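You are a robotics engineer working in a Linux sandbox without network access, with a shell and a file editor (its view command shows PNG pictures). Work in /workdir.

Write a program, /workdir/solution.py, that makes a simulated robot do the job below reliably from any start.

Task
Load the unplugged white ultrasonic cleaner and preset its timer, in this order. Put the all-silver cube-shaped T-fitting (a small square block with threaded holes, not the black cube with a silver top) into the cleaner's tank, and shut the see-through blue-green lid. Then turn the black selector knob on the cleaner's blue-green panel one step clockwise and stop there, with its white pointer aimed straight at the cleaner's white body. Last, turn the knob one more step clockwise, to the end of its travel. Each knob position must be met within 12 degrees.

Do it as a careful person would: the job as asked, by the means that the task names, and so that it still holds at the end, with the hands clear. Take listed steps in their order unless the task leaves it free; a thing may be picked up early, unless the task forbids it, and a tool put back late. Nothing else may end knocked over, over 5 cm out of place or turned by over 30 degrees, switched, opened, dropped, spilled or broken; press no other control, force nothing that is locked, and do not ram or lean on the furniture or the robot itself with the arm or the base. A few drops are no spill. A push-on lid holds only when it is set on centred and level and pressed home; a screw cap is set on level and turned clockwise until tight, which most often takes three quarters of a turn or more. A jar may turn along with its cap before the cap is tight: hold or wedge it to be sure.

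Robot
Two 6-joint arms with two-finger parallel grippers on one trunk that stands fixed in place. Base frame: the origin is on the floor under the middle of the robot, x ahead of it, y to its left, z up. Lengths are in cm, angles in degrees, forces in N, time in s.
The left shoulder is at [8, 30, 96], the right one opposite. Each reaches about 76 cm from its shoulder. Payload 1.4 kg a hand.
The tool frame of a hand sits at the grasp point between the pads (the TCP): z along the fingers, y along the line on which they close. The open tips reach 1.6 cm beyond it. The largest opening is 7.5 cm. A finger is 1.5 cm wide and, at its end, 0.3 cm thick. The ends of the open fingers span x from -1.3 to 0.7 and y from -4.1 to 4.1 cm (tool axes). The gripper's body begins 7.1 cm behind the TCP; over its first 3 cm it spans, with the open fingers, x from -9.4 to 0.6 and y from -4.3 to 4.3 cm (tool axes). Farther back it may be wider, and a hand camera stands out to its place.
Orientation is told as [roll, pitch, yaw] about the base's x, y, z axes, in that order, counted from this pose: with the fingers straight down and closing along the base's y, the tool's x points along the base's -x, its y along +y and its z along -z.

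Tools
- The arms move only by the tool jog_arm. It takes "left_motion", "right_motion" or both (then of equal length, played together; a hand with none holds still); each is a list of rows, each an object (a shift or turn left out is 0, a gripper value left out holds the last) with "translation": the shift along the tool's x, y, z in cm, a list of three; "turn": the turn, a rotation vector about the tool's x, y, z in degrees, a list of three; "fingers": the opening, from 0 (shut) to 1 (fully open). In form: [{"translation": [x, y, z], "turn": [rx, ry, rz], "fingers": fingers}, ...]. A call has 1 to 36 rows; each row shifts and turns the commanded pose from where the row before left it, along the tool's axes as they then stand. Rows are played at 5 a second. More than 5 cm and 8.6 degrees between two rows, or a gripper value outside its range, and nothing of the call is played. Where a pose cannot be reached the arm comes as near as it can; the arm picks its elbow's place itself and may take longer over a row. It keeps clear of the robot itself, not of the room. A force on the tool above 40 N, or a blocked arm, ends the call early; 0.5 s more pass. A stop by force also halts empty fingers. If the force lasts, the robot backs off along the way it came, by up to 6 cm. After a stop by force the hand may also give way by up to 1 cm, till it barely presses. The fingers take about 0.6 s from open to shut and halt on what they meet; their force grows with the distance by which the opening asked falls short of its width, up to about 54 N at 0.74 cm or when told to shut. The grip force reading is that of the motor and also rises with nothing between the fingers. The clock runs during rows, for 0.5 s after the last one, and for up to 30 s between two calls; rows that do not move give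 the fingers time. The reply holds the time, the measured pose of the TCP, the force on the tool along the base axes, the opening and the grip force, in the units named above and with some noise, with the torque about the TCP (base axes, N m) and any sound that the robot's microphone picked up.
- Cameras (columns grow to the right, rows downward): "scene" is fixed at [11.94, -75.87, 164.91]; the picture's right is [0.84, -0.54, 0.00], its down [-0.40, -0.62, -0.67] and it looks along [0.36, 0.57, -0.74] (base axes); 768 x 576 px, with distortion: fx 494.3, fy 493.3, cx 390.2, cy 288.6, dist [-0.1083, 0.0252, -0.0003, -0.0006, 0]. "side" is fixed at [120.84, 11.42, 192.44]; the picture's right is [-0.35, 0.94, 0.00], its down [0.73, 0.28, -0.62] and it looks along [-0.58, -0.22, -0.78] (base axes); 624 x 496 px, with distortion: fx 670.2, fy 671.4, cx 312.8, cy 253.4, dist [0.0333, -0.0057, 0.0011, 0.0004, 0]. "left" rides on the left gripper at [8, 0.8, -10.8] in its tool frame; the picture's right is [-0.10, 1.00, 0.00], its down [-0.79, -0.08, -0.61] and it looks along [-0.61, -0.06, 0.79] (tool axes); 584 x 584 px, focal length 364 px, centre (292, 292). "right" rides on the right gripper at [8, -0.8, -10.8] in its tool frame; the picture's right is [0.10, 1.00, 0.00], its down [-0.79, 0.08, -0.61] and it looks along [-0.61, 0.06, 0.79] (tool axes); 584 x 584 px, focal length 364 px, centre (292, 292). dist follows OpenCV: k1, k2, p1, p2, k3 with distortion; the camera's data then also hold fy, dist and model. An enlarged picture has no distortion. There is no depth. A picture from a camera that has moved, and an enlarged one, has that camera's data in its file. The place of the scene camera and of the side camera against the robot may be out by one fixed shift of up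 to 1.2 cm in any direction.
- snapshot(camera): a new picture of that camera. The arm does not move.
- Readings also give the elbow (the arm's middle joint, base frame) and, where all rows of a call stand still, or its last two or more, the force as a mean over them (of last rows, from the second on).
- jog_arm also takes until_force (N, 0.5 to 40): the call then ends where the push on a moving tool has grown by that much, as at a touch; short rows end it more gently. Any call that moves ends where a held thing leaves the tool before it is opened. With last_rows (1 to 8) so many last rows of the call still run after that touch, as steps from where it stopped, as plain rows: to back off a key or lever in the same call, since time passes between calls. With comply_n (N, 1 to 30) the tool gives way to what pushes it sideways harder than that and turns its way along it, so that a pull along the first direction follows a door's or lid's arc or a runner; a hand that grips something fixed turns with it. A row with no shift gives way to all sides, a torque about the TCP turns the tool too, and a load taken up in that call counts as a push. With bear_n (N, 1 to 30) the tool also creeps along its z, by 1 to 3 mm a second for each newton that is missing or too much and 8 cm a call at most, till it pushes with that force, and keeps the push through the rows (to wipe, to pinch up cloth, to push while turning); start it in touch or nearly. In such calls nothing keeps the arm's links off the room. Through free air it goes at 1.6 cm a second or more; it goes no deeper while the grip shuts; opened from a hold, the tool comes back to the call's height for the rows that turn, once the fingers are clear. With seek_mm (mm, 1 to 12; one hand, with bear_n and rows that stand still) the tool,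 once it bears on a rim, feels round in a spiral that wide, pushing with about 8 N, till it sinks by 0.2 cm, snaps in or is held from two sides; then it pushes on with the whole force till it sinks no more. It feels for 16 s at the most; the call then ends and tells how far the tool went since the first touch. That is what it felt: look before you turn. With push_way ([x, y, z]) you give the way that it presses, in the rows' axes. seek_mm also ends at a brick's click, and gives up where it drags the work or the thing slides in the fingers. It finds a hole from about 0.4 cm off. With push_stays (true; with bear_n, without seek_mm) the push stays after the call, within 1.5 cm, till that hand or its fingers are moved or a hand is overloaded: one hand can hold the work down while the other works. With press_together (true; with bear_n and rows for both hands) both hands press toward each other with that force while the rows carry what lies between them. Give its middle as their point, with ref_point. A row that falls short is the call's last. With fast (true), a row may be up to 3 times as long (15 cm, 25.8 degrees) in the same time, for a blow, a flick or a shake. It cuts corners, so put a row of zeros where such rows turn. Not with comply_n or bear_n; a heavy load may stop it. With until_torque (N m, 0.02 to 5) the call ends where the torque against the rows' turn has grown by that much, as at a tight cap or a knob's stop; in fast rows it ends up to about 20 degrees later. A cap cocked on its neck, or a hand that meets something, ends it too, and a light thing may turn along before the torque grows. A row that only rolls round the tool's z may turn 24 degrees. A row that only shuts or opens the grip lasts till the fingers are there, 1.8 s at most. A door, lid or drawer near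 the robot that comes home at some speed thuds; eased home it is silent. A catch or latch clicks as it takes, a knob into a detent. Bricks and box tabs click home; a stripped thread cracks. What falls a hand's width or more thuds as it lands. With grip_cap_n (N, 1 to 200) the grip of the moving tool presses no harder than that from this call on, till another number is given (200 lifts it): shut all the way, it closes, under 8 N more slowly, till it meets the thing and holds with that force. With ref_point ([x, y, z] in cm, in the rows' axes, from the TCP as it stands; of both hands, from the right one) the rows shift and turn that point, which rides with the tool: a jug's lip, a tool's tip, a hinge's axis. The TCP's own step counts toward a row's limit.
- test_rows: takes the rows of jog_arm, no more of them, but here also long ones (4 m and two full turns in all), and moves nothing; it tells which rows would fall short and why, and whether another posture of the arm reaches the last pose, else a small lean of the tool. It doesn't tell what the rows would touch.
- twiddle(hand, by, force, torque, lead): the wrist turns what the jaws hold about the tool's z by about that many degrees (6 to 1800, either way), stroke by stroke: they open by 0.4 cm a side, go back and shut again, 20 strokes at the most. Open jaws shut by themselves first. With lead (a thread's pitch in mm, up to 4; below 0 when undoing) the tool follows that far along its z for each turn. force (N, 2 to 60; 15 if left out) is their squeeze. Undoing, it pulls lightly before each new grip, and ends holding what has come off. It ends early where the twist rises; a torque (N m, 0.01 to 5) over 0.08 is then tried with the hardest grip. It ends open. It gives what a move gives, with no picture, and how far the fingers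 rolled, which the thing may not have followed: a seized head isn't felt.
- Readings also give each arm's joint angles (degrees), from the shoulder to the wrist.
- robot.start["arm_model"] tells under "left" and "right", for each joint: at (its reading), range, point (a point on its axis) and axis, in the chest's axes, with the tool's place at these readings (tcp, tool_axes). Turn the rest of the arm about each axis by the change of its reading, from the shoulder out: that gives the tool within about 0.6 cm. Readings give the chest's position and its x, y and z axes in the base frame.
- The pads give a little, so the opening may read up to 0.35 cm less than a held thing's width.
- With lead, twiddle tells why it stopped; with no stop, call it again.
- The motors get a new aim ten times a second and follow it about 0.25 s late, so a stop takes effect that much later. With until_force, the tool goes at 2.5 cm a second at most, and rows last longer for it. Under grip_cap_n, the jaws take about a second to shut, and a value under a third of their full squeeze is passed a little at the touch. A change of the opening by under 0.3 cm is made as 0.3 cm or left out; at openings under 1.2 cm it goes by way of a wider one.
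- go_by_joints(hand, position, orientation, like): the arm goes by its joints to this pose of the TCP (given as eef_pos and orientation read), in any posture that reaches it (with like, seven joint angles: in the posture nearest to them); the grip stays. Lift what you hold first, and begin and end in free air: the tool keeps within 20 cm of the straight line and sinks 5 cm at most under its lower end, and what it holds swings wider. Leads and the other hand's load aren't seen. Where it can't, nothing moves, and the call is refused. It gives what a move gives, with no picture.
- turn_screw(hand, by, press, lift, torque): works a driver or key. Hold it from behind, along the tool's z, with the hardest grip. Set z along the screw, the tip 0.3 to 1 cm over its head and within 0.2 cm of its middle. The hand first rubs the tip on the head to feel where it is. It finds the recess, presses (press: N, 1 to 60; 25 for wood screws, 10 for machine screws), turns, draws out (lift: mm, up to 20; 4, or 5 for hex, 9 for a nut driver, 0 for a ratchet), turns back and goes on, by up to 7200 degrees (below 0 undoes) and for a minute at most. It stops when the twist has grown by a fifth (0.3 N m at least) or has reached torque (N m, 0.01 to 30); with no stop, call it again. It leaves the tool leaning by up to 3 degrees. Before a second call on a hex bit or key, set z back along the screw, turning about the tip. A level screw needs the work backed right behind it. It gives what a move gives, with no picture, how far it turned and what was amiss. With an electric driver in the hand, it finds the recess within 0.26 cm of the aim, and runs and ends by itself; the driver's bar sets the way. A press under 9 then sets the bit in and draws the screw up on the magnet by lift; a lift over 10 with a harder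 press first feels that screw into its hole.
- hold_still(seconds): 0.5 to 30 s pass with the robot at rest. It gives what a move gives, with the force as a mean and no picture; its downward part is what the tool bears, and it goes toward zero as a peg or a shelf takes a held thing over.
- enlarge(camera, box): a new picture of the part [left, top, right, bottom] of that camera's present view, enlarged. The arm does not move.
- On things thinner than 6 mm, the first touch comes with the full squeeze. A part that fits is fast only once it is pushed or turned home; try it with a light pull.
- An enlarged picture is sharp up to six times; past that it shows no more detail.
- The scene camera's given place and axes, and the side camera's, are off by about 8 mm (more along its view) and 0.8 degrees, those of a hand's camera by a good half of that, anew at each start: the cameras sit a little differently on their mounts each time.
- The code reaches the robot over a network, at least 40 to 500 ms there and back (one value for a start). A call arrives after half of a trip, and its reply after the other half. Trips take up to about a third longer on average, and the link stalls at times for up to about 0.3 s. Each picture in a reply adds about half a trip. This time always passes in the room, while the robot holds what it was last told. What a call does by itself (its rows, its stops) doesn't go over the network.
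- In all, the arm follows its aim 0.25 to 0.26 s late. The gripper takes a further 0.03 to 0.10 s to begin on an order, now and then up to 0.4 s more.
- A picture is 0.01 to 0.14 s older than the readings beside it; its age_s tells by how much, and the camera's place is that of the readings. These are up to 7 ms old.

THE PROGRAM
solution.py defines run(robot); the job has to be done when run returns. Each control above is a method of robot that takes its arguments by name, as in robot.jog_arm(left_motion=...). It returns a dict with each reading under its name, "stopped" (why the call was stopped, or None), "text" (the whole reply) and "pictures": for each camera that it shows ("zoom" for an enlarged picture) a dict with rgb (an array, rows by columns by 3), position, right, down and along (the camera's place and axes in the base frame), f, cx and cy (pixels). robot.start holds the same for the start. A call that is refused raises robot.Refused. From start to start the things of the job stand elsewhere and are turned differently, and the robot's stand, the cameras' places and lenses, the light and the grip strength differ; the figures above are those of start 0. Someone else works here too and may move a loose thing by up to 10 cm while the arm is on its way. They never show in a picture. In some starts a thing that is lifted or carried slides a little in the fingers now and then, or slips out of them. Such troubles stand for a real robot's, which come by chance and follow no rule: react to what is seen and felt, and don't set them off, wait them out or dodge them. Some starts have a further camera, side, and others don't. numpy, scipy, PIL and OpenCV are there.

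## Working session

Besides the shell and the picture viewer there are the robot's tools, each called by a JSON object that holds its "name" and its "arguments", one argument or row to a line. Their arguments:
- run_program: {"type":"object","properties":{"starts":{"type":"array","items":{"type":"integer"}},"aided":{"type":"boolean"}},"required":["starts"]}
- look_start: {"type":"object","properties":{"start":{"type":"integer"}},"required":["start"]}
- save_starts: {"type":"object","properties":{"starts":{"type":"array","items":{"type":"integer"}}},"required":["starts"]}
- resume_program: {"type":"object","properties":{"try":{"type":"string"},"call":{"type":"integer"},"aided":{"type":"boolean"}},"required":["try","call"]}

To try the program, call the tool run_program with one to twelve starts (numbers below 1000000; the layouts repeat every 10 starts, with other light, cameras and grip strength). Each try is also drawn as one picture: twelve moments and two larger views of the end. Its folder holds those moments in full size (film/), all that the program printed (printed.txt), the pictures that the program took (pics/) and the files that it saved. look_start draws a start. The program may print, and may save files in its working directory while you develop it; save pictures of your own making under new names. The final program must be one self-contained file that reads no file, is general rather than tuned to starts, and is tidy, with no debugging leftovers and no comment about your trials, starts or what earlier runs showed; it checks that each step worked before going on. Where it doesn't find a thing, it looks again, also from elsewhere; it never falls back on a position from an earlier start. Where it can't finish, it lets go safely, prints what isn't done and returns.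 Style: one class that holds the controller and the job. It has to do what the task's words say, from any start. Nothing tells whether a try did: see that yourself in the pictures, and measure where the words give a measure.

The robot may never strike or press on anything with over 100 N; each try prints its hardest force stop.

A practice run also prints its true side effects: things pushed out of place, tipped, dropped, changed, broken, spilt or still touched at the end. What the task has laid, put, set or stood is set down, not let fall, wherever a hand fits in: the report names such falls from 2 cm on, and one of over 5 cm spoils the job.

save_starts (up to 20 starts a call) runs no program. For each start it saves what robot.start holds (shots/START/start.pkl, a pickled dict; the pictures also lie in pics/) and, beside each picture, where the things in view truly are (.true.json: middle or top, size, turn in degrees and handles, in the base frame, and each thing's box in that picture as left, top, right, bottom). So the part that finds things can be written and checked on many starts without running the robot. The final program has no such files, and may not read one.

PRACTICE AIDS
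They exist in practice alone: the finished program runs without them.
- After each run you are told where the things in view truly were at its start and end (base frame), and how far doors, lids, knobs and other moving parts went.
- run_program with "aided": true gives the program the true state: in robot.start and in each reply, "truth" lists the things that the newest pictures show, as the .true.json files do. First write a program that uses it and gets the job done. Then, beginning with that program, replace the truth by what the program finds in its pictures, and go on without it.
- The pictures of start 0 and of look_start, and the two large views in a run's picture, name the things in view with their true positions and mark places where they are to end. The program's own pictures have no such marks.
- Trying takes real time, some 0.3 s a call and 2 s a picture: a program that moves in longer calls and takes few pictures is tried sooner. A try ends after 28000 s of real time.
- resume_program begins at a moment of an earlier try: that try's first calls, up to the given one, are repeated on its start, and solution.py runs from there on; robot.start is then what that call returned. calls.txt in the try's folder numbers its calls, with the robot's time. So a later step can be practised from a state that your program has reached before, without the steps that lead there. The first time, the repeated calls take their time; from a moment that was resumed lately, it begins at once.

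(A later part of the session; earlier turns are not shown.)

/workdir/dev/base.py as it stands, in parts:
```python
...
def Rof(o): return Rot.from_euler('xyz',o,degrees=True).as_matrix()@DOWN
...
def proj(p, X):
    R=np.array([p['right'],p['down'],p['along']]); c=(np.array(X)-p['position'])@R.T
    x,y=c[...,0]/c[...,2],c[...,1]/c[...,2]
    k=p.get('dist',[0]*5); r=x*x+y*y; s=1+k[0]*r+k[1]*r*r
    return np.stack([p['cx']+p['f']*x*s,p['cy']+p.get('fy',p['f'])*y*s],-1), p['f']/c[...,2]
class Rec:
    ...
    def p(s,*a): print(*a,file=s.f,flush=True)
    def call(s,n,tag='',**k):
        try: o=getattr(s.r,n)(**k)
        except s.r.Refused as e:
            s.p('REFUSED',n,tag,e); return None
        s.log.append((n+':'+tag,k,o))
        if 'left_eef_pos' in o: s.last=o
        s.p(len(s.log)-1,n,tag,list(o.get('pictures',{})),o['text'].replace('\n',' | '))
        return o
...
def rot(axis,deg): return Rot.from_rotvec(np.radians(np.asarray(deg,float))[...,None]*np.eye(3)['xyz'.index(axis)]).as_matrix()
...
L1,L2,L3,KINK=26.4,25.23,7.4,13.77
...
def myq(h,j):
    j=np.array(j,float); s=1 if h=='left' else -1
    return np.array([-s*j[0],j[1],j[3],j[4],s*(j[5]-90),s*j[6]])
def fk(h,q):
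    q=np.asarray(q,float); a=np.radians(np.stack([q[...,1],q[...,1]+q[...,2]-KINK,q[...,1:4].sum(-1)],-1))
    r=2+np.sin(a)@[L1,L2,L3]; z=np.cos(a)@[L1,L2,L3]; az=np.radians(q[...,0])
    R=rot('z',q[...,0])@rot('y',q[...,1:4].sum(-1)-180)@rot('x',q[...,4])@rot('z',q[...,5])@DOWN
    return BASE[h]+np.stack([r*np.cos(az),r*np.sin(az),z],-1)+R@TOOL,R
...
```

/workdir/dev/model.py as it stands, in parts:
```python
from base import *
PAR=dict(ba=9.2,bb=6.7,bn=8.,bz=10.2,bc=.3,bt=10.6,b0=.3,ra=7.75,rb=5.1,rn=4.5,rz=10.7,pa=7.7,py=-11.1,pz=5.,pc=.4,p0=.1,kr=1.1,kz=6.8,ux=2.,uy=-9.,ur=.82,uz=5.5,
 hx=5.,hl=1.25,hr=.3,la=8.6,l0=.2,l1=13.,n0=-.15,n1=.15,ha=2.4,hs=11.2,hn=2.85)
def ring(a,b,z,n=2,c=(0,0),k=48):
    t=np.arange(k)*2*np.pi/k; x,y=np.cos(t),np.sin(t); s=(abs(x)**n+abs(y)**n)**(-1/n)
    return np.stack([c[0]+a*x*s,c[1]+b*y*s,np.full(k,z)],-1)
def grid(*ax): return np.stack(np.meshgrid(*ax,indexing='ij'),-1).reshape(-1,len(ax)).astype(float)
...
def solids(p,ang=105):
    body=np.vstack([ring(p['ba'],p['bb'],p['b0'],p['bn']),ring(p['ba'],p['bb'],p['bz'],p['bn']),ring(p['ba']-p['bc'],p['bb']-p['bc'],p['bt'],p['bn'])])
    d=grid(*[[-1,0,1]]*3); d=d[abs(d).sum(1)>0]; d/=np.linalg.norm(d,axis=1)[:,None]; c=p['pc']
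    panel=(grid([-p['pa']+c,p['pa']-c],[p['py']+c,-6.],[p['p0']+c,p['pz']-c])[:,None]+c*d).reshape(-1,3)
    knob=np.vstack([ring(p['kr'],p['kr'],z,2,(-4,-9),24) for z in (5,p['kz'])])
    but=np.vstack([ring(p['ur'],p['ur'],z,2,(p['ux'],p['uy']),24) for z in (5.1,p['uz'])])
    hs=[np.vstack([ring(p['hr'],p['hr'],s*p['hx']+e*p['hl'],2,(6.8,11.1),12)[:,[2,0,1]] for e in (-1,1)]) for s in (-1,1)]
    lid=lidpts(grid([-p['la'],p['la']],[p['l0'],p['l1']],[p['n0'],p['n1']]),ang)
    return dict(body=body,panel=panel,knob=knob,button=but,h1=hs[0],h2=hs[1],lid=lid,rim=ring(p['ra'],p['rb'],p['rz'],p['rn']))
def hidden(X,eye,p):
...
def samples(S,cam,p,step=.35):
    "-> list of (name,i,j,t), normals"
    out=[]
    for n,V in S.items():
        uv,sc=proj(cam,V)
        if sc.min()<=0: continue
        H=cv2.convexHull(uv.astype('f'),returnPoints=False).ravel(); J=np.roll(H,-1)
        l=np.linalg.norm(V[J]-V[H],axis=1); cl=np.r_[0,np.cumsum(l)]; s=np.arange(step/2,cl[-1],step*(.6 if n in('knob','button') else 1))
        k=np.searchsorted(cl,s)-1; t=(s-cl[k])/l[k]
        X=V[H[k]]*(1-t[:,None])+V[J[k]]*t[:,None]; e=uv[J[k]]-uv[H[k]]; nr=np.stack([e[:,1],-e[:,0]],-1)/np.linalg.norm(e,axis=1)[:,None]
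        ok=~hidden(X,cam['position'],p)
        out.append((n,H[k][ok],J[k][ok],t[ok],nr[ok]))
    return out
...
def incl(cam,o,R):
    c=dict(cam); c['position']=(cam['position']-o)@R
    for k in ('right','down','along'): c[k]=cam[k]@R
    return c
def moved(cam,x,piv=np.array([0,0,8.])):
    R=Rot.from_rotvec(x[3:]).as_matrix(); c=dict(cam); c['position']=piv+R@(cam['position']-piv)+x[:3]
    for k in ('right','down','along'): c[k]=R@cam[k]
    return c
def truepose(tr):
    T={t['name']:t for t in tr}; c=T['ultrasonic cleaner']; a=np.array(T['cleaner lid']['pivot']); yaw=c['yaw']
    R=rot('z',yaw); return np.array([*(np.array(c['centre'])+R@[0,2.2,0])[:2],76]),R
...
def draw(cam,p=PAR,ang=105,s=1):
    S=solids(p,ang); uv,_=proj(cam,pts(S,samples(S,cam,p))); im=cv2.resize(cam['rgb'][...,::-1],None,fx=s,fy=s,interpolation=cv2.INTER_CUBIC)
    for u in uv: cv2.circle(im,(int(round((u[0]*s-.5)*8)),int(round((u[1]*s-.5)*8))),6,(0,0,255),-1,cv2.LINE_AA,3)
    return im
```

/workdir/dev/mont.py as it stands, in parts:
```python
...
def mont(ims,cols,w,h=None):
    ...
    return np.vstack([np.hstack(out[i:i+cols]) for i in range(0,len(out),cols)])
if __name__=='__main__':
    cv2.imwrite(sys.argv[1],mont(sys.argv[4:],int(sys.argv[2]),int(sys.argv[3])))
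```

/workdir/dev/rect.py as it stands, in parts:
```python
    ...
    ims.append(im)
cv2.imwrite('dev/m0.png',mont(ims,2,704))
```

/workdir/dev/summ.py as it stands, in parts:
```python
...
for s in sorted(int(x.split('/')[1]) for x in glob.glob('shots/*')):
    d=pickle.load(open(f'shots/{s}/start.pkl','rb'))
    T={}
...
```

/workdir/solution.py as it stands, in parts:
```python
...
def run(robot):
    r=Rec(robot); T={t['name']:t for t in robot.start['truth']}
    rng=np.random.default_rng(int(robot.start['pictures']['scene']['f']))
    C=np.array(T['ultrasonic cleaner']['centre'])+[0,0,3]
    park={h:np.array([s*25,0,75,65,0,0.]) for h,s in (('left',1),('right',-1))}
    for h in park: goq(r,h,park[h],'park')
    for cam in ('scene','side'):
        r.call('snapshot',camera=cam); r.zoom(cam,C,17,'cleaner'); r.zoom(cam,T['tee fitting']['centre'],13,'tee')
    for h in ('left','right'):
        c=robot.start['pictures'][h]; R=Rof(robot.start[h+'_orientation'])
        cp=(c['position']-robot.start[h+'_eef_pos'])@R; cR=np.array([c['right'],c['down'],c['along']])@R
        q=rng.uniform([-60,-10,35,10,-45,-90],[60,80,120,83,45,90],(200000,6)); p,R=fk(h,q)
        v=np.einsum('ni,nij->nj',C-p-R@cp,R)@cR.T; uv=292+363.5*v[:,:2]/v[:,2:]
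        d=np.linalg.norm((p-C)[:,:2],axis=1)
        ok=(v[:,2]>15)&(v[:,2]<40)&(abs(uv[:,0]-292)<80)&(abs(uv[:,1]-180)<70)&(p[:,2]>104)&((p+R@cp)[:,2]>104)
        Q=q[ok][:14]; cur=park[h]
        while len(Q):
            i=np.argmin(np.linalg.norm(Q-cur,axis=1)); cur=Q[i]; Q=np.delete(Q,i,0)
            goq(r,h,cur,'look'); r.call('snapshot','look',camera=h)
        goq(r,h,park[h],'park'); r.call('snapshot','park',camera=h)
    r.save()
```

```bash
cd /workdir; cat > dev/grip.py <<'E'
import sys; sys.path.insert(0,'dev')
from model import *; from mont import mont
from scipy.optimize import least_squares
from scipy.ndimage import map_coordinates as mc
G=dict(x=.55,xt=.5,ty=.2,tz=1.5,ky=.62,kz=-1.2,k1y=.75,k1z=-1.7,k2y=2.3,k2z=-5.3,fx=-.5,tz2=1.6,f2x=-4.4,f2y=.1,f2z=-3.6,rz=-6.6,ry=3.5,rz2=-7.4,lx=-1.,lz=-6.6,iy=0.,ux=.55)
def segs(g,gap):
    out=[]
    for s in (-1,1):
        f=lambda x,y,z:[x,s*(gap/2+y),z]
        out+=[(f(g['xt'],g['ty'],g['tz']),f(g['x'],g['ky'],g['kz']),12),(f(g['x'],g['k1y'],g['k1z']),f(g['ux'],g['k2y'],g['k2z']),20)]
        if gap>4: out+=[(f(.35,g['iy'],g['tz2']),f(g['fx']+.1,g['iy'],g['tz2']),6),(f(g['fx']-.15,g['iy'],g['tz2']-.2),f(g['f2x'],g['f2y'],g['f2z']),20)]
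    if gap>4: out+=[([g['x'],-gap/2+1.3,g['rz']],[g['x'],-gap/2+3,g['rz']],14),([g['x'],-gap/2+g['ry'],g['rz']-.25],[g['x'],-gap/2+g['ry'],g['rz2']+.15],6),([g['lx'],.3,g['lz']],[g['lx'],2.4,g['lz']],14)]
    X=np.vstack([np.linspace(a,b,n) for a,b,n in out]); D=np.vstack([np.tile(np.subtract(b,a),(n,1)) for a,b,n in out]); return X,D
def normals(cam,X,D):
    u=proj(cam,X)[0]; e=proj(cam,X+.01*D)[0]-u; return u,np.stack([e[:,1],-e[:,0]],-1)/np.linalg.norm(e,axis=1)[:,None]
def look(im,uv): return cv2.remap(im,(uv[...,0]-.5).astype('f'),(uv[...,1]-.5).astype('f'),cv2.INTER_LINEAR,borderMode=cv2.BORDER_REPLICATE)
def mv(cam,x): return moved(cam,x,cam['position'])
def matches(ims,cam,g,gap,r):
    X,D=segs(g,gap); u,n=normals(cam,X,D); t=np.arange(-r,r+.01,.25); P=u[:,None]+t[:,None]*n[:,None]
    e=0
    for im in ims:
        d=np.linalg.norm(look(im,P+.7*n[:,None])-look(im,P-.7*n[:,None]),axis=-1); e=e+d/(d+30)/len(ims)
    k=e.argmax(1); return u+t[k,None]*n,n,e.max(1)*(k>0)*(k<len(t)-1)
SIG=np.array([.3,.3,.3,.005,.005,.005])
def calib(rgbs,cam,g=G,gap=7.49):
    X,D=segs(g,gap); u,n=normals(cam,X,D); T=grid(*[np.arange(-1.2,1.21,.08)]*3)
    P=proj(cam,X-T[:,None])[0]; sc=0
    for rgb in rgbs:
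        im=cv2.GaussianBlur(rgb.astype('f'),(0,0),1.5); d=np.linalg.norm(look(im,P+2*n)-look(im,P-2*n),axis=-1); sc=sc+(d/(d+30)).mean(1)
    x=np.r_[T[sc.argmax()],0,0,0]; ims=[cv2.GaussianBlur(r.astype('f'),(0,0),.7) for r in rgbs]
    for r in (5,3,2):
        m,n,w=matches(ims,mv(cam,x),g,gap,r)
        f=lambda x:np.r_[w*((proj(mv(cam,x),X)[0]-m)*n).sum(1),.3*x/SIG]
        x=least_squares(f,x,loss='cauchy',f_scale=.15*r,x_scale=SIG).x
    return x,np.mean((abs(f(x)[:-6])<.7*w)&(w>.15))
if __name__=='__main__':
    D=[]
    for s in range(20):
        d=pickle.load(open(f'shots/{s}/start.pkl','rb'))
        for h in ('left','right'):
            c=incl(d['pictures'][h],np.array(d[h+'_eef_pos']),Rof(d[h+'_orientation'])); x,q=calib([c['rgb']],c); D.append([c,x,[(7.49,c['rgb'])]]); print(s,h,x[:3].round(2),round(q,2),end=' | ')
    L=pickle.load(open('runs/003_start0/log.pkl','rb')); D[1][2]+=[(g,L[i][2]['pictures']['right']['rgb']) for i,g in ((19,7.49),(24,2.62),(29,0))]
    g=dict(G); K=list(G); g0=np.array([G[k] for k in K])
    for it,r in enumerate((6,4,3,2,2)):
        M=[[(gap,)+matches([cv2.GaussianBlur(rgb.astype('f'),(0,0),.7)],mv(c,x),g,gap,r) for gap,rgb in V] for c,x,V in D]
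        def res(i,x,g): return np.concatenate([(3 if gap<4 else 1)*w*((proj(mv(D[i][0],x),segs(g,gap)[0])[0]-m)*n).sum(1) for gap,m,n,w in M[i]]+[.3*x/SIG])
        for _ in range(4):
            N=len(K)+6*len(D); H=np.zeros((N,N)); b=np.zeros(N); gv=np.array([g[k] for k in K])
            H[:len(K),:len(K)]+=np.eye(len(K))*1.; b[:len(K)]+=gv-g0
            for i in range(len(D)):
                x=D[i][1]; r0=res(i,x,g); J=[(res(i,x,{**g,k:g[k]+1e-4})-r0)/1e-4 for k in K]+[(res(i,x+1e-5*e,g)-r0)/1e-5 for e in np.eye(6)]; J=np.array(J).T
                w=1/(1+(r0/(.15*r))**2); w[-6:]=1; ix=np.r_[:len(K),len(K)+6*i:len(K)+6*i+6]; H[np.ix_(ix,ix)]+=J.T@(w[:,None]*J); b[ix]+=J.T@(w*r0)
            dx=-np.linalg.solve(H,b); g=dict(zip(K,gv+dx[:len(K)]))
            for i in range(len(D)): D[i][1]=D[i][1]+dx[len(K)+6*i:][:6]
    print(); print({k:round(float(v),2) for k,v in g.items()}); Xs=np.array([d[1] for d in D]); print(Xs.mean(0).round(3),Xs.std(0).round(4),abs(Xs).max(0).round(3))
    print([round(float(np.median(abs(res(i,D[i][1],g)))),2) for i in range(len(D))])
    pickle.dump(g,open('dev/g.pkl','wb')); ims=[]
    for c,x,V in D[:6]:
        im=c['rgb'][...,::-1].copy()
        for u in proj(mv(c,x),segs(g,7.49)[0])[0]: cv2.circle(im,(int(u[0]),int(u[1])),1,(0,0,255),-1)
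        ims.append(im[200:])
    cv2.imwrite('dev/m0.png',mont(ims,3,500))
E
time python3 dev/grip.py | tail -3
```

```text
{'x': 0.65, 'xt': 0.68, 'ty': 0.23, 'tz': 1.56, 'ky': 0.75, 'kz': -1.1, 'k1y': 0.96, 'k1z': -1.65, 'k2y': 2.55, 'k2z': -5.35, 'fx': -0.52, 'tz2': 1.28, 'f2x': -4.73, 'f2y': 0.19, 'f2z': -3.2, 'rz': -6.26, 'ry': 3.5, 'rz2': -7.39, 'lx': -2.98, 'lz': -5.2, 'iy': -0.08, 'ux': 0.61}
[ 0.05  -0.027 -0.05  -0.002  0.     0.   ] [0.3775 0.2677 0.4354 0.0057 0.0055 0.006 ] [0.872 0.51  0.857 0.012 0.015 0.014]
[0.09, 0.19, 0.09, 0.17, 0.07, 0.23, 0.11, 0.15, 0.1, 0.09, 0.06, 0.15, 0.1, 0.09, 0.15, 0.12, 0.1, 0.09, 0.07, 0.11, 0.1, 0.1, 0.09, 0.12, 0.08, 0.14, 0.09, 0.18, 0.08, 0.1, 0.07, 0.12, 0.08, 0.1, 0.21, 0.15, 0.1, 0.14, 0.07, 0.07]
real	0m39.183s
user	0m31.884s
sys	0m9.774s
```

View /workdir/dev/m0.png

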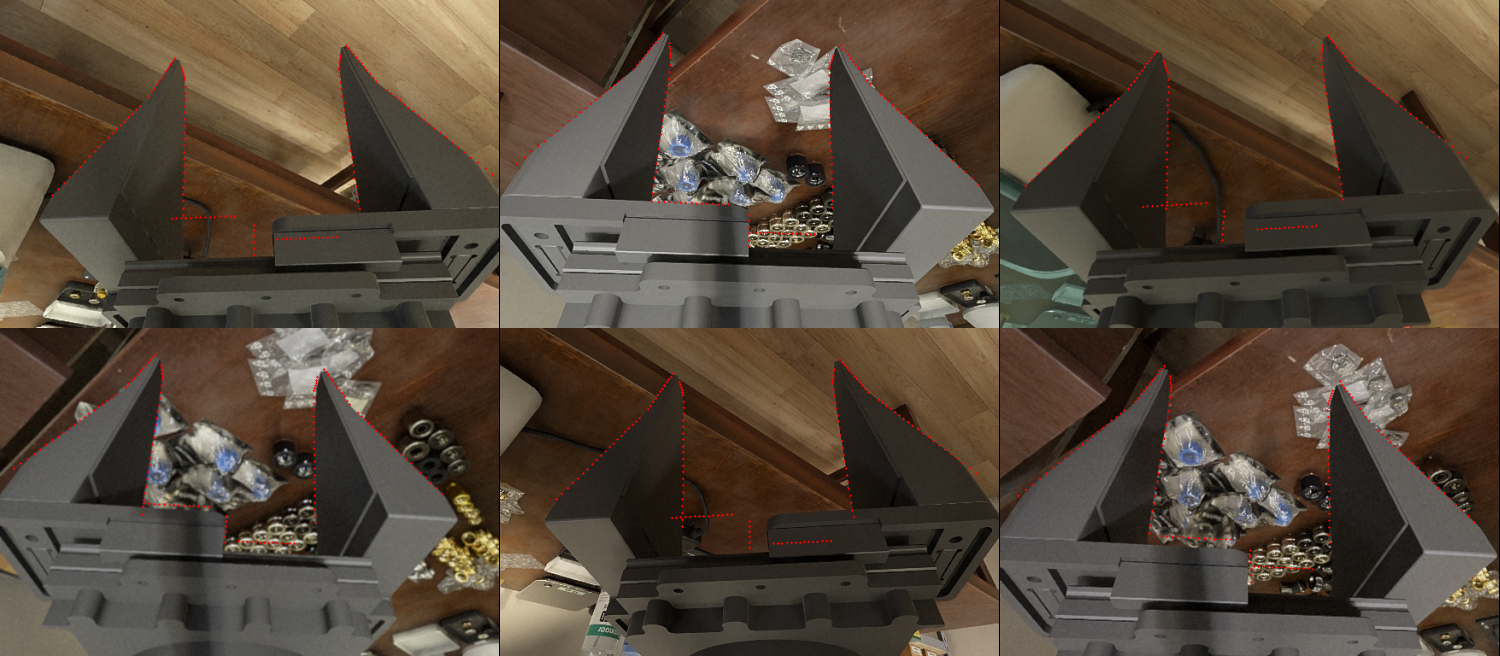

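```bash
cd /workdir; python3 - <<'E'
import re
s=open('dev/grip.py').read()
s=s.replace("def segs(g,gap):","def segs(g,gap,cam):").replace("; return X,D","; m=[1,-np.sign(cam['along'][1])*-1,1]; return X*m,D*m")
s=s.replace("X,D=segs(g,gap)","X,D=segs(g,gap,cam)").replace("segs(g,gap)[0]","segs(g,gap,D[i][0])[0]").replace("segs(g,7.49)[0]","segs(g,7.49,c)[0]")
s=re.sub(r"G=dict\(.*\)\n","G=dict(x=.6,xt=.6,ty=.23,tz=1.56,ky=.75,kz=-1.1,k1y=.96,k1z=-1.65,k2y=2.55,k2z=-5.35,fx=-.55,tz2=1.5,f2x=-4.73,f2y=.19,f2z=-3.2,rz=-6.26,ry=3.5,rz2=-7.4,lx=-.6,lz=-6.95,iy=0.,ux=.6)\n",s)
s=s.replace("np.arange(-1.2,1.21,.08)","np.arange(-1.3,1.31,.1)")
open('dev/grip.py','w').write(s)
E
time python3 dev/grip.py | tail -3
cat > dev/fitc.py <<'E'
import sys; sys.path.insert(0,'dev')
from grip import *
CH=dict(body=(.3,0,.7),panel=(-2,1,1),lid=(-2,1,1),h1=(-2,1,1),h2=(-2,1,1),knob=(0,-1,-.5),button=(.8,0,-.8),rim=(-.2,-.2,-.2))
def gmask(ct,gap):
    m=np.zeros((584,584),np.uint8)
    for s in (-1,1):
        F=np.array([[.6,0,1.6],[.6,.3,1.6],[-.6,0,1.6],[.6,2.6,-5.3],[.6,2.6,-7.5],[.6,0,-7.5],[-8,0,-6.5],[-8,2.6,-6.5]]); F[:,1]=s*(F[:,1]+gap/2)
        cv2.fillConvexPoly(m,cv2.convexHull(proj(ct,F)[0].astype(np.int32)),1)
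    cv2.fillConvexPoly(m,cv2.convexHull(proj(ct,grid([.6,-9],[-5,5],[-6.2,-12]))[0].astype(np.int32)),1)
    return cv2.dilate(m,np.ones((9,9)))
def cmatch(im,cam,p,mask,r,ang=105):
    S=solids(p,ang); sm=samples(S,cam,p); X=pts(S,sm); n=np.vstack([s[4] for s in sm]); W=np.vstack([np.tile(CH[s[0]],(len(s[1]),1)) for s in sm])
    u=proj(cam,X)[0]; t=np.linspace(-r,r,41); P=u[:,None]+t[:,None]*n[:,None]; h=max(.7,r/10)
    d=((look(im,P-h*n[:,None])-look(im,P+h*n[:,None]))*W[:,None]).sum(-1); e=d/(abs(d)+20)*(1-.3*(t/r)**2)
    k=e.argmax(1); m=u+t[k,None]*n; H,Wd=im.shape[:2]
    ok=(k>0)&(k<40)&(m.min(1)>2)&(m[:,0]<Wd-2)&(m[:,1]<H-2)
    if mask is not None: ok&=look(mask,m[None])[0]==0
    return sm,X,m,n,np.clip(e.max(1)-.1,0,1)*ok,W
def cfit(cam,p,mask,sig,ang=105):
    im=cv2.GaussianBlur(cam['rgb'].astype('f'),(0,0),2.5)
    sm,X,m,n,w,W=cmatch(im,cam,p,mask,5,ang); u,sc=proj(cam,X); T=grid(*[np.linspace(-4,4,41)*sc.mean()]*2); P=u+T[:,None]
    d=((look(im,P-4*n)-look(im,P+4*n))*W).sum(-1); e=d/(abs(d)+20)
    if mask is not None: e=e*(look(mask,P)==0)
    sh=T[e.sum(1).argmax()]; x=np.r_[0,0,0,(sh[1]*cam['right']-sh[0]*cam['down'])/cam['f']]
    x=least_squares(lambda x:np.r_[(proj(mv(cam,x),X)[0]-u-sh).ravel()*.02,x/sig],x,x_scale=sig).x
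    im=cv2.GaussianBlur(cam['rgb'].astype('f'),(0,0),.7)
    for r in (14,10,7,5,3,2):
        sm,X,m,n,w,W=cmatch(im,mv(cam,x),p,mask,r,ang)
        f=lambda x:np.r_[w*((proj(mv(cam,x),X)[0]-m)*n).sum(1),.3*x/sig]
        x=least_squares(f,x,loss='cauchy',f_scale=.1*r,x_scale=sig,max_nfev=10).x
    return x
def load(run):
    g=pickle.load(open('dev/g.pkl','rb')); L=pickle.load(open(f'runs/{run}/log.pkl','rb')); d=L[0][2]; o,R=truepose(d['truth']); CT={}; V=[]
    for h in ('left','right'):
        c=incl(d['pictures'][h],np.array(d[h+'_eef_pos']),Rof(d[h+'_orientation']))
        x,q=calib([x['pictures'][h]['rgb'] for n,k,x in L if h in x.get('pictures',{})][::4],c,g); CT[h]=mv(c,x); print(run,h,x.round(3),q)
    for n,k,x in L:
        if 'left_eef_pos' in x: last=x
        if n=='snapshot:look':
            h=k['camera']; Rt=Rof(last[h+'_orientation']); pt=np.array(last[h+'_eef_pos']); c=incl(CT[h],-pt@Rt,Rt.T); c['rgb']=x['pictures'][h]['rgb']
            V.append(dict(run=run,h=h,cam=incl(c,o,R),mask=gmask(CT[h],7.5),sig=np.array([1,1,1,.06,.06,.06]),ct=CT[h],pt=pt,Rt=Rt,q=myq(h,last[h+'_joint angles']),o=o,R=R))
        if n=='enlarge:cleaner': V.append(dict(run=run,h=k['camera'],cam=incl(x['pictures']['zoom'],o,R),mask=None,sig=np.array([1.5,1.5,1.5,.02,.02,.02])))
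    return V
if __name__=='__main__':
    V=sum([load(f'004_start{s}') for s in (0,3,7)],[]); p=dict(PAR)
    for v in V: v['x']=cfit(v['cam'],p,v['mask'],v['sig'])
    K=[k for k in PAR if k not in('ha','hs','hn')]; g0=np.array([PAR[k] for k in K]); nk=len(K)
    for r in (4,3,3,2,2,2,1.5,1.5):
        N=nk+6*len(V); H=np.zeros((N,N)); b=np.zeros(N); gv=np.array([p[k] for k in K]); H[:nk,:nk]+=np.eye(nk); b[:nk]+=gv-g0
        S=solids(p); SS=[solids({**p,k:p[k]+1e-4}) for k in K]; st=[]
        for i,v in enumerate(V):
            sm,X,m,n,w,W=cmatch(cv2.GaussianBlur(v['cam']['rgb'].astype('f'),(0,0),.7),mv(v['cam'],v['x']),p,v['mask'],r)
            res=lambda x,X:np.r_[w*((proj(mv(v['cam'],x),X)[0]-m)*n).sum(1),.3*x/v['sig']]
            x=v['x']; r0=res(x,X); J=np.array([(res(x,pts(s,sm))-r0)/1e-4 for s in SS]+[(res(x+1e-5*e,X)-r0)/1e-5 for e in np.eye(6)]).T
            ww=1/(1+(r0/(.1*r))**2); ww[-6:]=1; ix=np.r_[:nk,nk+6*i:nk+6*i+6]; H[np.ix_(ix,ix)]+=J.T@(ww[:,None]*J); b[ix]+=J.T@(ww*r0); v['good']=np.mean(abs(r0[:-6])<.7*w); st.append(round(float(v['good']),2))
        dx=-np.linalg.solve(H,b); p.update(zip(K,gv+dx[:nk]))
        for i,v in enumerate(V): v['x']=v['x']+dx[nk+6*i:][:6]
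    print(st); print({k:round(float(v),2) for k,v in p.items()}); pickle.dump((p,V),open('dev/V.pkl','wb'))
    V.sort(key=lambda v:v['good']); cv2.imwrite('dev/m0.png',mont([draw(mv(v['cam'],v['x']),p) for v in V[:4]+V[-2:]],3,584,584))
E
time python3 dev/fitc.py
```

```text
{'x': 0.62, 'xt': 0.55, 'ty': 0.3, 'tz': 1.58, 'ky': 0.78, 'kz': -1.27, 'k1y': 0.95, 'k1z': -1.58, 'k2y': 2.52, 'k2z': -5.32, 'fx': -0.72, 'tz2': 1.52, 'f2x': -4.91, 'f2y': 0.23, 'f2z': -3.08, 'rz': -6.09, 'ry': 3.5, 'rz2': -7.4, 'lx': -0.81, 'lz': -6.62, 'iy': -0.02, 'ux': 0.6}
[ 0.015 -0.02  -0.014 -0.001  0.     0.   ] [0.4074 0.2585 0.5018 0.005  0.0046 0.0055] [1.022 0.492 1.141 0.012 0.012 0.011]
[0.1, 0.15, 0.1, 0.14, 0.1, 0.15, 0.14, 0.1, 0.09, 0.1, 0.13, 0.21, 0.11, 0.11, 0.2, 0.14, 0.18, 0.1, 0.11, 0.12, 0.11, 0.12, 0.11, 0.12, 0.1, 0.16, 0.1, 0.14, 0.09, 0.14, 0.09, 0.12, 0.13, 0.1, 0.15, 0.15, 0.12, 0.15, 0.11, 0.1]
004_start0 left [ 0.408 -0.255  0.323  0.012  0.004  0.002] 0.84
004_start0 right [-0.189 -0.074  0.482 -0.003 -0.01   0.011] 0.8466666666666667
004_start3 left [-0.107  0.383 -0.647 -0.006  0.003  0.   ] 0.7066666666666667
004_start3 right [ 0.195 -0.509 -0.334  0.004 -0.005  0.   ] 0.8
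004_start7 left [ 0.236 -0.285 -0.871  0.005  0.007  0.004] 0.7133333333333334
004_start7 right [ 0.201 -0.403  0.125  0.006 -0.005  0.003] 0.8266666666666667
[0.16, 0.75, 0.83, 0.79, 0.83, 0.79, 0.76, 0.7, 0.77, 0.64, 0.8, 0.69, 0.73, 0.83, 0.73, 0.8, 0.84, 0.79, 0.75, 0.76, 0.85, 0.8, 0.78, 0.82, 0.79, 0.84, 0.77, 0.83, 0.84, 0.69, 0.73, 0.62, 0.87, 0.85, 0.81, 0.91, 0.84, 0.87, 0.81, 0.82, 0.75, 0.76, 0.75, 0.83, 0.81, 0.84, 0.85, 0.66, 0.76, 0.79, 0.86, 0.73, 0.71, 0.8, 0.66, 0.76, 0.73, 0.81, 0.68, 0.82, 0.34, 0.76, 0.76, 0.81, 0.78, 0.83, 0.85, 0.82, 0.83, 0.72, 0.84, 0.82, 0.81, 0.83, 0.8, 0.84, 0.84, 0.82, 0.65, 0.71, 0.78, 0.82, 0.82, 0.85, 0.76, 0.77, 0.79, 0.75, 0.71, 0.85]
{'ba': 9.24, 'bb': 6.63, 'bn': 8.25, 'bz': 10.29, 'bc': 0.28, 'bt': 10.69, 'b0': 0.83, 'ra': 7.55, 'rb': 5.17, 'rn': 4.14, 'rz': 10.62, 'pa': 7.97, 'py': -11.16, 'pz': 5.04, 'pc': 0.52, 'p0': 0.42, 'kr': 1.21, 'kz': 6.62, 'ux': 1.82, 'uy': -9.2, 'ur': 0.89, 'uz': 5.25, 'hx': 5.01, 'hl': 1.2, 'hr': 0.41, 'la': 8.58, 'l0': 0.31, 'l1': 12.85, 'n0': -0.16, 'n1': 0.19, 'ha': 2.4, 'hs': 11.2, 'hn': 2.85}
real	0m35.938s
user	0m28.167s
sys	0m6.792s

real	0m42.437s
user	0m53.320s
sys	0m3.694s
```

View /workdir/dev/m0.png

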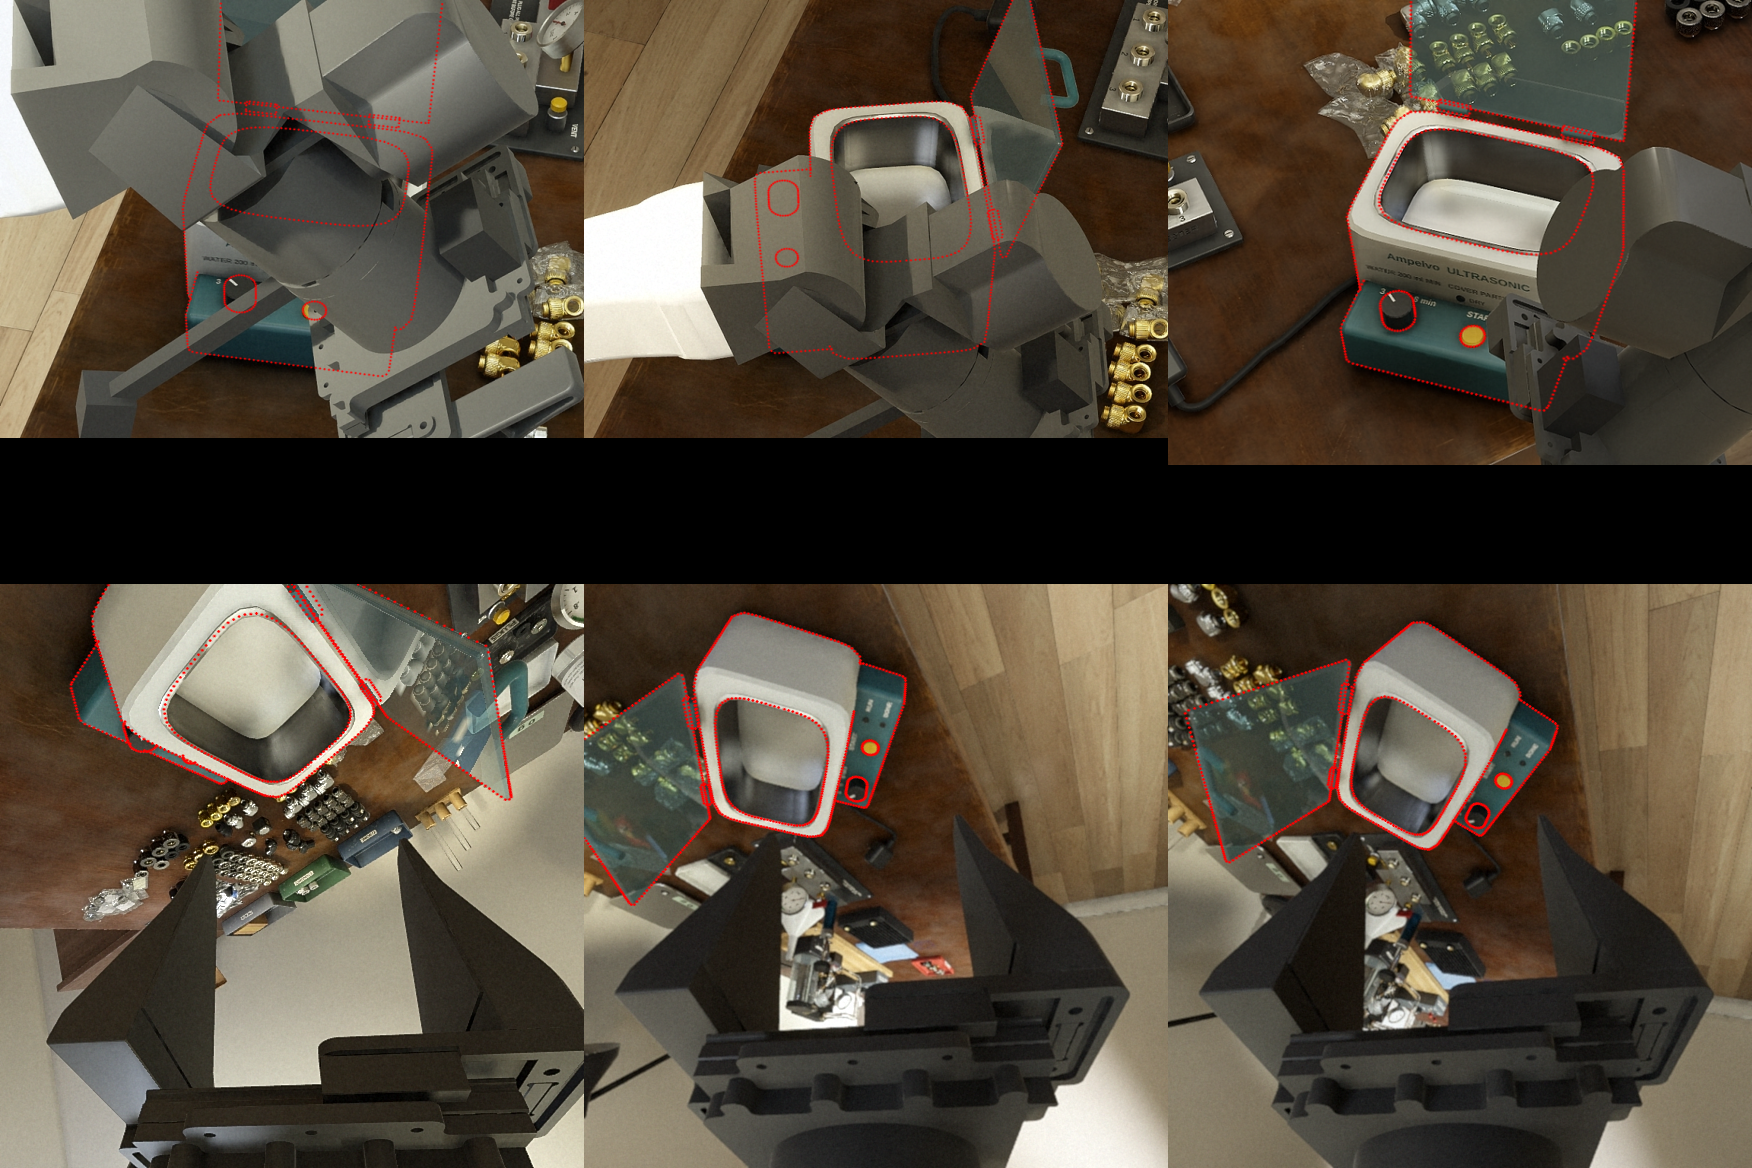

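```bash
cd /workdir; python3 - <<'E'
s=open('dev/model.py').read()
s=s.replace("PAR=dict(","PAR=dict(kx=-4.1,ky=-9.1,px=0.,ry=0.,").replace("2,(-4,-9),24","2,(p['kx'],p['ky']),24").replace("[-p['pa']+c,p['pa']-c]","[p['px']-p['pa']+c,p['px']+p['pa']-c]").replace("p['rz'],p['rn'])","p['rz'],p['rn'],(0,p['ry']))")
s=s.replace("def ring(","PAR.update({'ba': 9.2, 'bb': 6.6, 'bn': 8, 'bz': 10.29, 'bc': 0.28, 'bt': 10.69, 'b0': 0.8, 'ra': 7.8, 'rb': 5.2, 'rn': 4.14, 'rz': 10.7, 'pa': 7.9, 'py': -11.16, 'pz': 5.0, 'pc': 0.5, 'p0': 0.42, 'kr': 1.1, 'kz': 6.8, 'ux': 1.82, 'uy': -9.1, 'ur': 0.85, 'uz': 5.4, 'hx': 5.01, 'hl': 1.2, 'hr': 0.4, 'la': 8.58, 'l0': 0.31, 'l1': 12.85})\ndef ring(")
open('dev/model.py','w').write(s)
s=open('dev/fitc.py').read()
s=s.replace("not in('ha','hs','hn')","not in('ha','hs','hn','ba')").replace("(4,3,3,2,2,2,1.5,1.5)","(3,3,2,2,2,2,2,2,2,1.5,1.5,1.5,1.5)")
open('dev/fitc.py','w').write(s)
E
python3 dev/fitc.py | tail -1; cat > dev/err.py <<'E'
import sys; sys.path.insert(0,'dev')
from fitc import *
np.set_printoptions(suppress=True,linewidth=160)
p,V=pickle.load(open('dev/V.pkl','rb'))
ax=lambda c:np.array([c['right'],c['down'],c['along']]).T
G={}
for v in V:
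    if 'ct' not in v: continue
    c=mv(v['cam'],v['x']); Rt=v['R']@ax(c)@ax(v['ct']).T; pt=v['o']+v['R']@c['position']-Rt@v['ct']['position']
    G.setdefault((v['run'],v['h']),[]).append((v['q'],pt-v['pt'],Rot.from_matrix(Rt@v['Rt'].T).as_rotvec(degrees=True),v['Rt']))
pickle.dump(G,open('dev/G.pkl','wb'))
for k in list(G)[1:4]:
    print(k)
    for q,dp,dr,R in G[k]: print(q.round(0),dp.round(2),dr.round(1),(dr@R).round(1))
E
python3 dev/err.py
```

```text
{'kx': -4.01, 'ky': -9.09, 'px': 0.0, 'ry': 0.04, 'ba': 9.2, 'bb': 6.61, 'bn': 8.43, 'bz': 10.31, 'bc': 0.23, 'bt': 10.64, 'b0': 0.82, 'ra': 7.73, 'rb': 5.18, 'rn': 4.85, 'rz': 10.47, 'pa': 7.96, 'py': -11.17, 'pz': 5.05, 'pc': 0.54, 'p0': 0.45, 'kr': 1.16, 'kz': 6.65, 'ux': 1.8, 'uy': -9.21, 'ur': 0.88, 'uz': 5.26, 'hx': 5.0, 'hl': 1.2, 'hr': 0.42, 'la': 8.56, 'l0': 0.3, 'l1': 12.82, 'n0': -0.18, 'n1': 0.17, 'ha': 2.4, 'hs': 11.2, 'hn': 2.85}
('004_start0', 'right')
[ 21.  12.  76.  63.   6. -15.] [-0.41 -0.28 -0.06] [ 0.9  1.3 -2.4] [0.1 0.6 2.8]
[ 30.  16.  72.  70.  -7. -11.] [-0.42 -0.22 -0.09] [ 0.9  0.8 -2.7] [0.1 0.6 2.9]
[ 30.   6.  77.  62. -10.   7.] [-0.52 -0.28 -0.24] [ 1.4  0.9 -2.3] [-0.1  0.6  2.8]
[ 28.  11.  71.  72. -12. -42.] [-0.45 -0.   -0.05] [ 1.2  0.5 -2.2] [0.1 0.4 2.5]
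[ 20.  24.  55.  72.  12. -38.] [-0.36 -0.15 -0.02] [ 0.9  1.7 -2.2] [0.3 0.7 2.8]
[ 17.  36.  45.  78.  16. -48.] [-0.24 -0.25  0.1 ] [ 0.7  1.4 -2.5] [0.2 0.4 2.9]
[18. 38. 38. 83. 10.  7.] [-0.36 -0.36 -0.03] [ 0.7  1.4 -2.8] [-0.1  0.6  3.1]
[ 9. 25. 62. 74. 29.  8.] [-0.36 -0.25 -0.06] [ 0.6  2.2 -2. ] [-0.3  0.7  3. ]
[ 8. 19. 63. 64. 24. 82.] [-0.59 -0.44 -0.36] [ 1.3  2.  -2.1] [-0.6 -0.1  3.1]
[32. 19. 56. 74. -8. 84.] [-0.42 -0.39 -0.26] [ 0.9  1.  -2.5] [-0.8  0.2  2.7]
[ 37.  37.  48.  77. -24.  70.] [-0.43 -0.48 -0.22] [ 0.7 -0.1 -2.7] [-0.5  0.5  2.7]
[ 38.  -6. 102.  50. -14.  59.] [-0.49 -0.6  -0.46] [ 1.   0.7 -2.4] [-0.4  0.5  2.6]
[ 31.  -7. 109.  41.  -8.  85.] [-0.51 -0.5  -0.44] [ 1.3  0.9 -2. ] [-0.5 -0.   2.6]
[ 27.   8.  82.  55.  -6. -88.] [-0.31 -0.15 -0.05] [ 1.3  0.8 -1.9] [0.4 0.1 2.4]
('004_start3', 'left')
[-13.  16.  67.  72. -17.   1.] [-0.16  0.6  -0.07] [ 0.8  0.  -1.7] [0.  0.7 1.7]
[ -5.  30.  57.  70. -29.  23.] [-0.19  0.4  -0.17] [ 0.7 -0.3 -1.5] [-0.3  0.5  1.6]
[-12.  18.  61.  73. -13.  60.] [-0.18  0.24 -0.07] [ 1.4  0.2 -1.5] [-1.   0.   1.8]
[-20.  19.  70.  68.  -4.  54.] [-0.22  0.42 -0.01] [ 1.2  0.  -1.5] [-0.7 -0.   1.8]
[-18.  16.  62.  80.   2.  52.] [-0.3   0.12  0.06] [ 1.2  0.4 -1.7] [-0.7  0.2  2. ]
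[-23.  25.  55.  81.   8.  45.] [-0.22  0.33  0.1 ] [ 1.1  0.5 -1.6] [-0.6  0.3  1.8]
[-10.  -1. 102.  34. -19.  34.] [-0.22  0.46 -0.21] [ 1.4  0.1 -1. ] [-0.7  0.6  1.5]
[-28.  17.  67.  62.   9. -36.] [-0.06  0.58  0.04] [ 1.2  0.7 -1.5] [0.7 0.6 1.8]
[-24.  29.  53.  70.  -2. -60.] [-0.03  0.41  0.01] [ 1.2  0.7 -1.6] [1.  0.5 1.8]
[-14.  33.  44.  74. -13. -60.] [ 0.03  0.64 -0.06] [ 1.   0.4 -1.4] [0.9 0.5 1.4]
[-46.  35.  54.  79.  39. -45.] [0.05 0.05 0.28] [ 2.   1.2 -1.5] [0.5 0.7 2.6]
[-46.  12.  88.  46.  40. -52.] [-0.04  0.28  0.13] [ 2.3  0.9 -1.1] [0.6 0.6 2.5]
[-38.   9.  89.  53.  17. -73.] [-0.02  0.16  0.07] [ 1.8  0.7 -1.6] [1.  0.4 2.3]
[-12.  -4. 105.  40. -13. -87.] [-0.03  0.62 -0.15] [ 1.2  0.6 -1.2] [1.2 0.1 1.4]
('004_start3', 'right')
[ 20.  30.  55.  68.  17. -29.] [-0.04  0.01  0.03] [ 1.2  2.6 -2.6] [-0.   1.2  3.7]
[ 31.  32.  52.  63.  -0. -44.] [-0.07 -0.09 -0.06] [ 1.5  2.4 -2.4] [0.3 1.5 3.4]
[ 43.  24.  56.  60. -10. -61.] [ 0.2  -0.23 -0.34] [ 1.4  2.4 -2.2] [0.9 1.3 3.2]
[ 52.  32.  48.  64. -20. -43.] [ 0.14 -0.27 -0.37] [ 1.4  2.1 -2.2] [0.3 1.5 3. ]
[ 52.  29.  55.  75. -26. -88.] [ 0.09 -0.09 -0.23] [ 1.2  1.4 -2.4] [1.2 1.  2.6]
[ 36.  38.  40.  66.   7. -79.] [ 0.23 -0.2  -0.18] [ 1.   2.9 -2.4] [1.2 0.9 3.5]
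[ 26.  28.  60.  55.  23. -72.] [-0.56 -0.26 -0.56] [ 1.1  1.7 -2.5] [-0.2 -0.2  3.3]
[ 25.  23.  71.  54.  16. -72.] [ 0.13 -0.19 -0.04] [ 1.2  2.9 -2.6] [1.  0.9 3.9]
[ 21.  23.  78.  36.  34. -81.] [-0.06 -0.15 -0.11] [ 1.   3.3 -1.9] [0.6 0.4 3.8]
[ 37.   6.  97.  28.   4. -77.] [ 0.15 -0.31 -0.11] [ 1.4  3.1 -1.9] [1.2 0.7 3.6]
[14. 41. 43. 72. 44. -7.] [-0.17 -0.07  0.14] [ 0.6  3.6 -2.3] [-0.3  0.5  4.3]
[16. 41. 38. 82. 31. 59.] [-0.22 -0.43 -0.1 ] [ 0.6  3.3 -3. ] [-1.   0.1  4.4]
[ 46.  20.  70.  57. -13.  71.] [-0.15 -0.51 -0.63] [ 1.2  2.1 -2.7] [-1.5 -0.1  3.4]
[36.  8. 98. 27. -4. 80.] [-0.28 -0.42 -0.7 ] [ 1.6  2.6 -2.2] [-1.5 -0.1  3.5]
```

```bash
cd /workdir; cat > dev/err2.py <<'E'
import sys; sys.path.insert(0,'dev')
from fitc import *
np.set_printoptions(suppress=True,linewidth=160)
G=pickle.load(open('dev/G.pkl','rb')); K=list(G); p,V=pickle.load(open('dev/V.pkl','rb')); O={v['run']:v['o'] for v in V if 'o' in v}; runs=list(O)
def res(x,sag,raw=False):
    out=[]
    for i,k in enumerate(K):
        q=np.array([g[0] for g in G[k]]); dp=np.array([g[1] for g in G[k]]); dr=np.array([g[2] for g in G[k]])
        c=x[36+4*runs.index(k[0]):][:4]; p0,R0=fk(k[1],q)
        a=np.sin(np.radians(np.stack([q[:,1],q[:,1]+q[:,2]-KINK,q[:,1:4].sum(1)],-1)))
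        dq=np.tile(x[6*i:6*i+6],(len(q),1)); s=x[48:52]*sag
        t4=a[:,2]; t3=a[:,1]+.3*t4; t2=a[:,0]+.6*t3; t5=np.cos(np.radians(q[:,1:4].sum(1)))*np.sin(np.radians(q[:,4]))
        dq[:,1]+=s[0]*t2; dq[:,2]+=s[1]*t3; dq[:,3]+=s[2]*t4; dq[:,4]+=s[3]*t5
        p1,R1=fk(k[1],q+dq); m=x[52+6*i:][:6]; p1=p1+R1@m[:3]; R1=R1@Rot.from_rotvec(m[3:],degrees=True).as_matrix()
        Rc=rot('z',c[3]); pm=(p0+dp-O[k[0]])@Rc.T+O[k[0]]+c[:3]; Rm=Rc@Rot.from_rotvec(dr,degrees=True).as_matrix()@R0
        out.append(np.c_[pm-p1,Rot.from_matrix(Rm@R1.transpose(0,2,1)).as_rotvec(degrees=True)])
    if raw: return out
    return np.r_[(np.vstack(out)/[.1,.1,.1,.2,.2,.2]).ravel(),x[:36]/2,x[36:48]/np.tile([.05,.05,.05,.3],3),x[48:52]/2,x[52:]/np.tile([.1,.1,.1,.3,.3,.3],6)]
for sag in (0,1):
    x=least_squares(res,np.zeros(88),args=(sag,),loss='soft_l1').x
    print(x[:36].reshape(6,6).round(2),x[36:48].round(2),x[48:52].round(2)); print(x[52:].reshape(6,6).round(2)); r=np.vstack(res(x,sag,1)); print('rms',r.std(0).round(3),'med',np.median(abs(r),0).round(3),'max',abs(r).max(0).round(2))
E
python3 dev/err2.py
```

```text
[[-0.75  0.07  0.12  0.07  1.71 -1.25]
 [-0.21 -0.41  1.06 -0.12 -0.05 -2.84]
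 [ 0.12  0.49 -0.2   0.71  0.28 -1.9 ]
 [-0.58  0.16  0.18  0.89  0.85 -2.95]
 [-0.91  0.53 -0.22  0.87  2.25 -3.65]
 [ 0.11  0.18  0.42  0.6  -0.85 -1.76]] [ 0.1   0.    0.01 -0.35 -0.1  -0.01 -0.04  0.04 -0.03  0.04 -0.01 -0.51] [ 0.  0. -0.  0.]
[[ 0.05  0.   -0.16 -0.05 -0.04  0.02]
 [ 0.06 -0.01 -0.19 -0.09  0.12  0.04]
 [ 0.11 -0.01 -0.36  0.21 -0.2   0.04]
 [-0.    0.03 -0.01 -0.04  0.09  0.02]
 [ 0.01  0.01  0.1   0.01  0.08  0.03]
 [ 0.07  0.06 -0.16 -0.08 -0.14 -0.  ]]
rms [0.108 0.098 0.114 0.152 0.22  0.16 ] med [0.048 0.069 0.053 0.092 0.1   0.119] max [0.68 0.22 0.48 0.42 1.45 0.41]
[[-0.76 -0.02 -0.59 -0.05  1.73 -1.22]
 [-0.23 -0.47  0.32 -0.19 -0.02 -2.81]
 [ 0.15  0.48 -1.03  0.69  0.25 -1.93]
 [-0.6   0.14 -0.66  0.82  0.86 -2.94]
 [-0.92  0.48 -0.94  0.78  2.26 -3.62]
 [ 0.09  0.08 -0.21  0.5  -0.83 -1.73]] [ 0.12  0.    0.01 -0.32 -0.06 -0.02 -0.03  0.04 -0.02  0.04 -0.01 -0.5 ] [ 0.11  0.56  0.32 -0.06]
[[ 0.05  0.01 -0.14 -0.05 -0.04  0.01]
 [ 0.07 -0.01 -0.17 -0.08  0.12  0.04]
 [ 0.1  -0.   -0.32  0.18 -0.2   0.03]
 [ 0.    0.03 -0.   -0.04  0.09  0.02]
 [ 0.02  0.02  0.1  -0.    0.07  0.03]
 [ 0.07  0.06 -0.15 -0.08 -0.15 -0.01]]
rms [0.105 0.098 0.113 0.147 0.224 0.161] med [0.047 0.07  0.052 0.102 0.105 0.119] max [0.67 0.22 0.47 0.41 1.5  0.44]
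```

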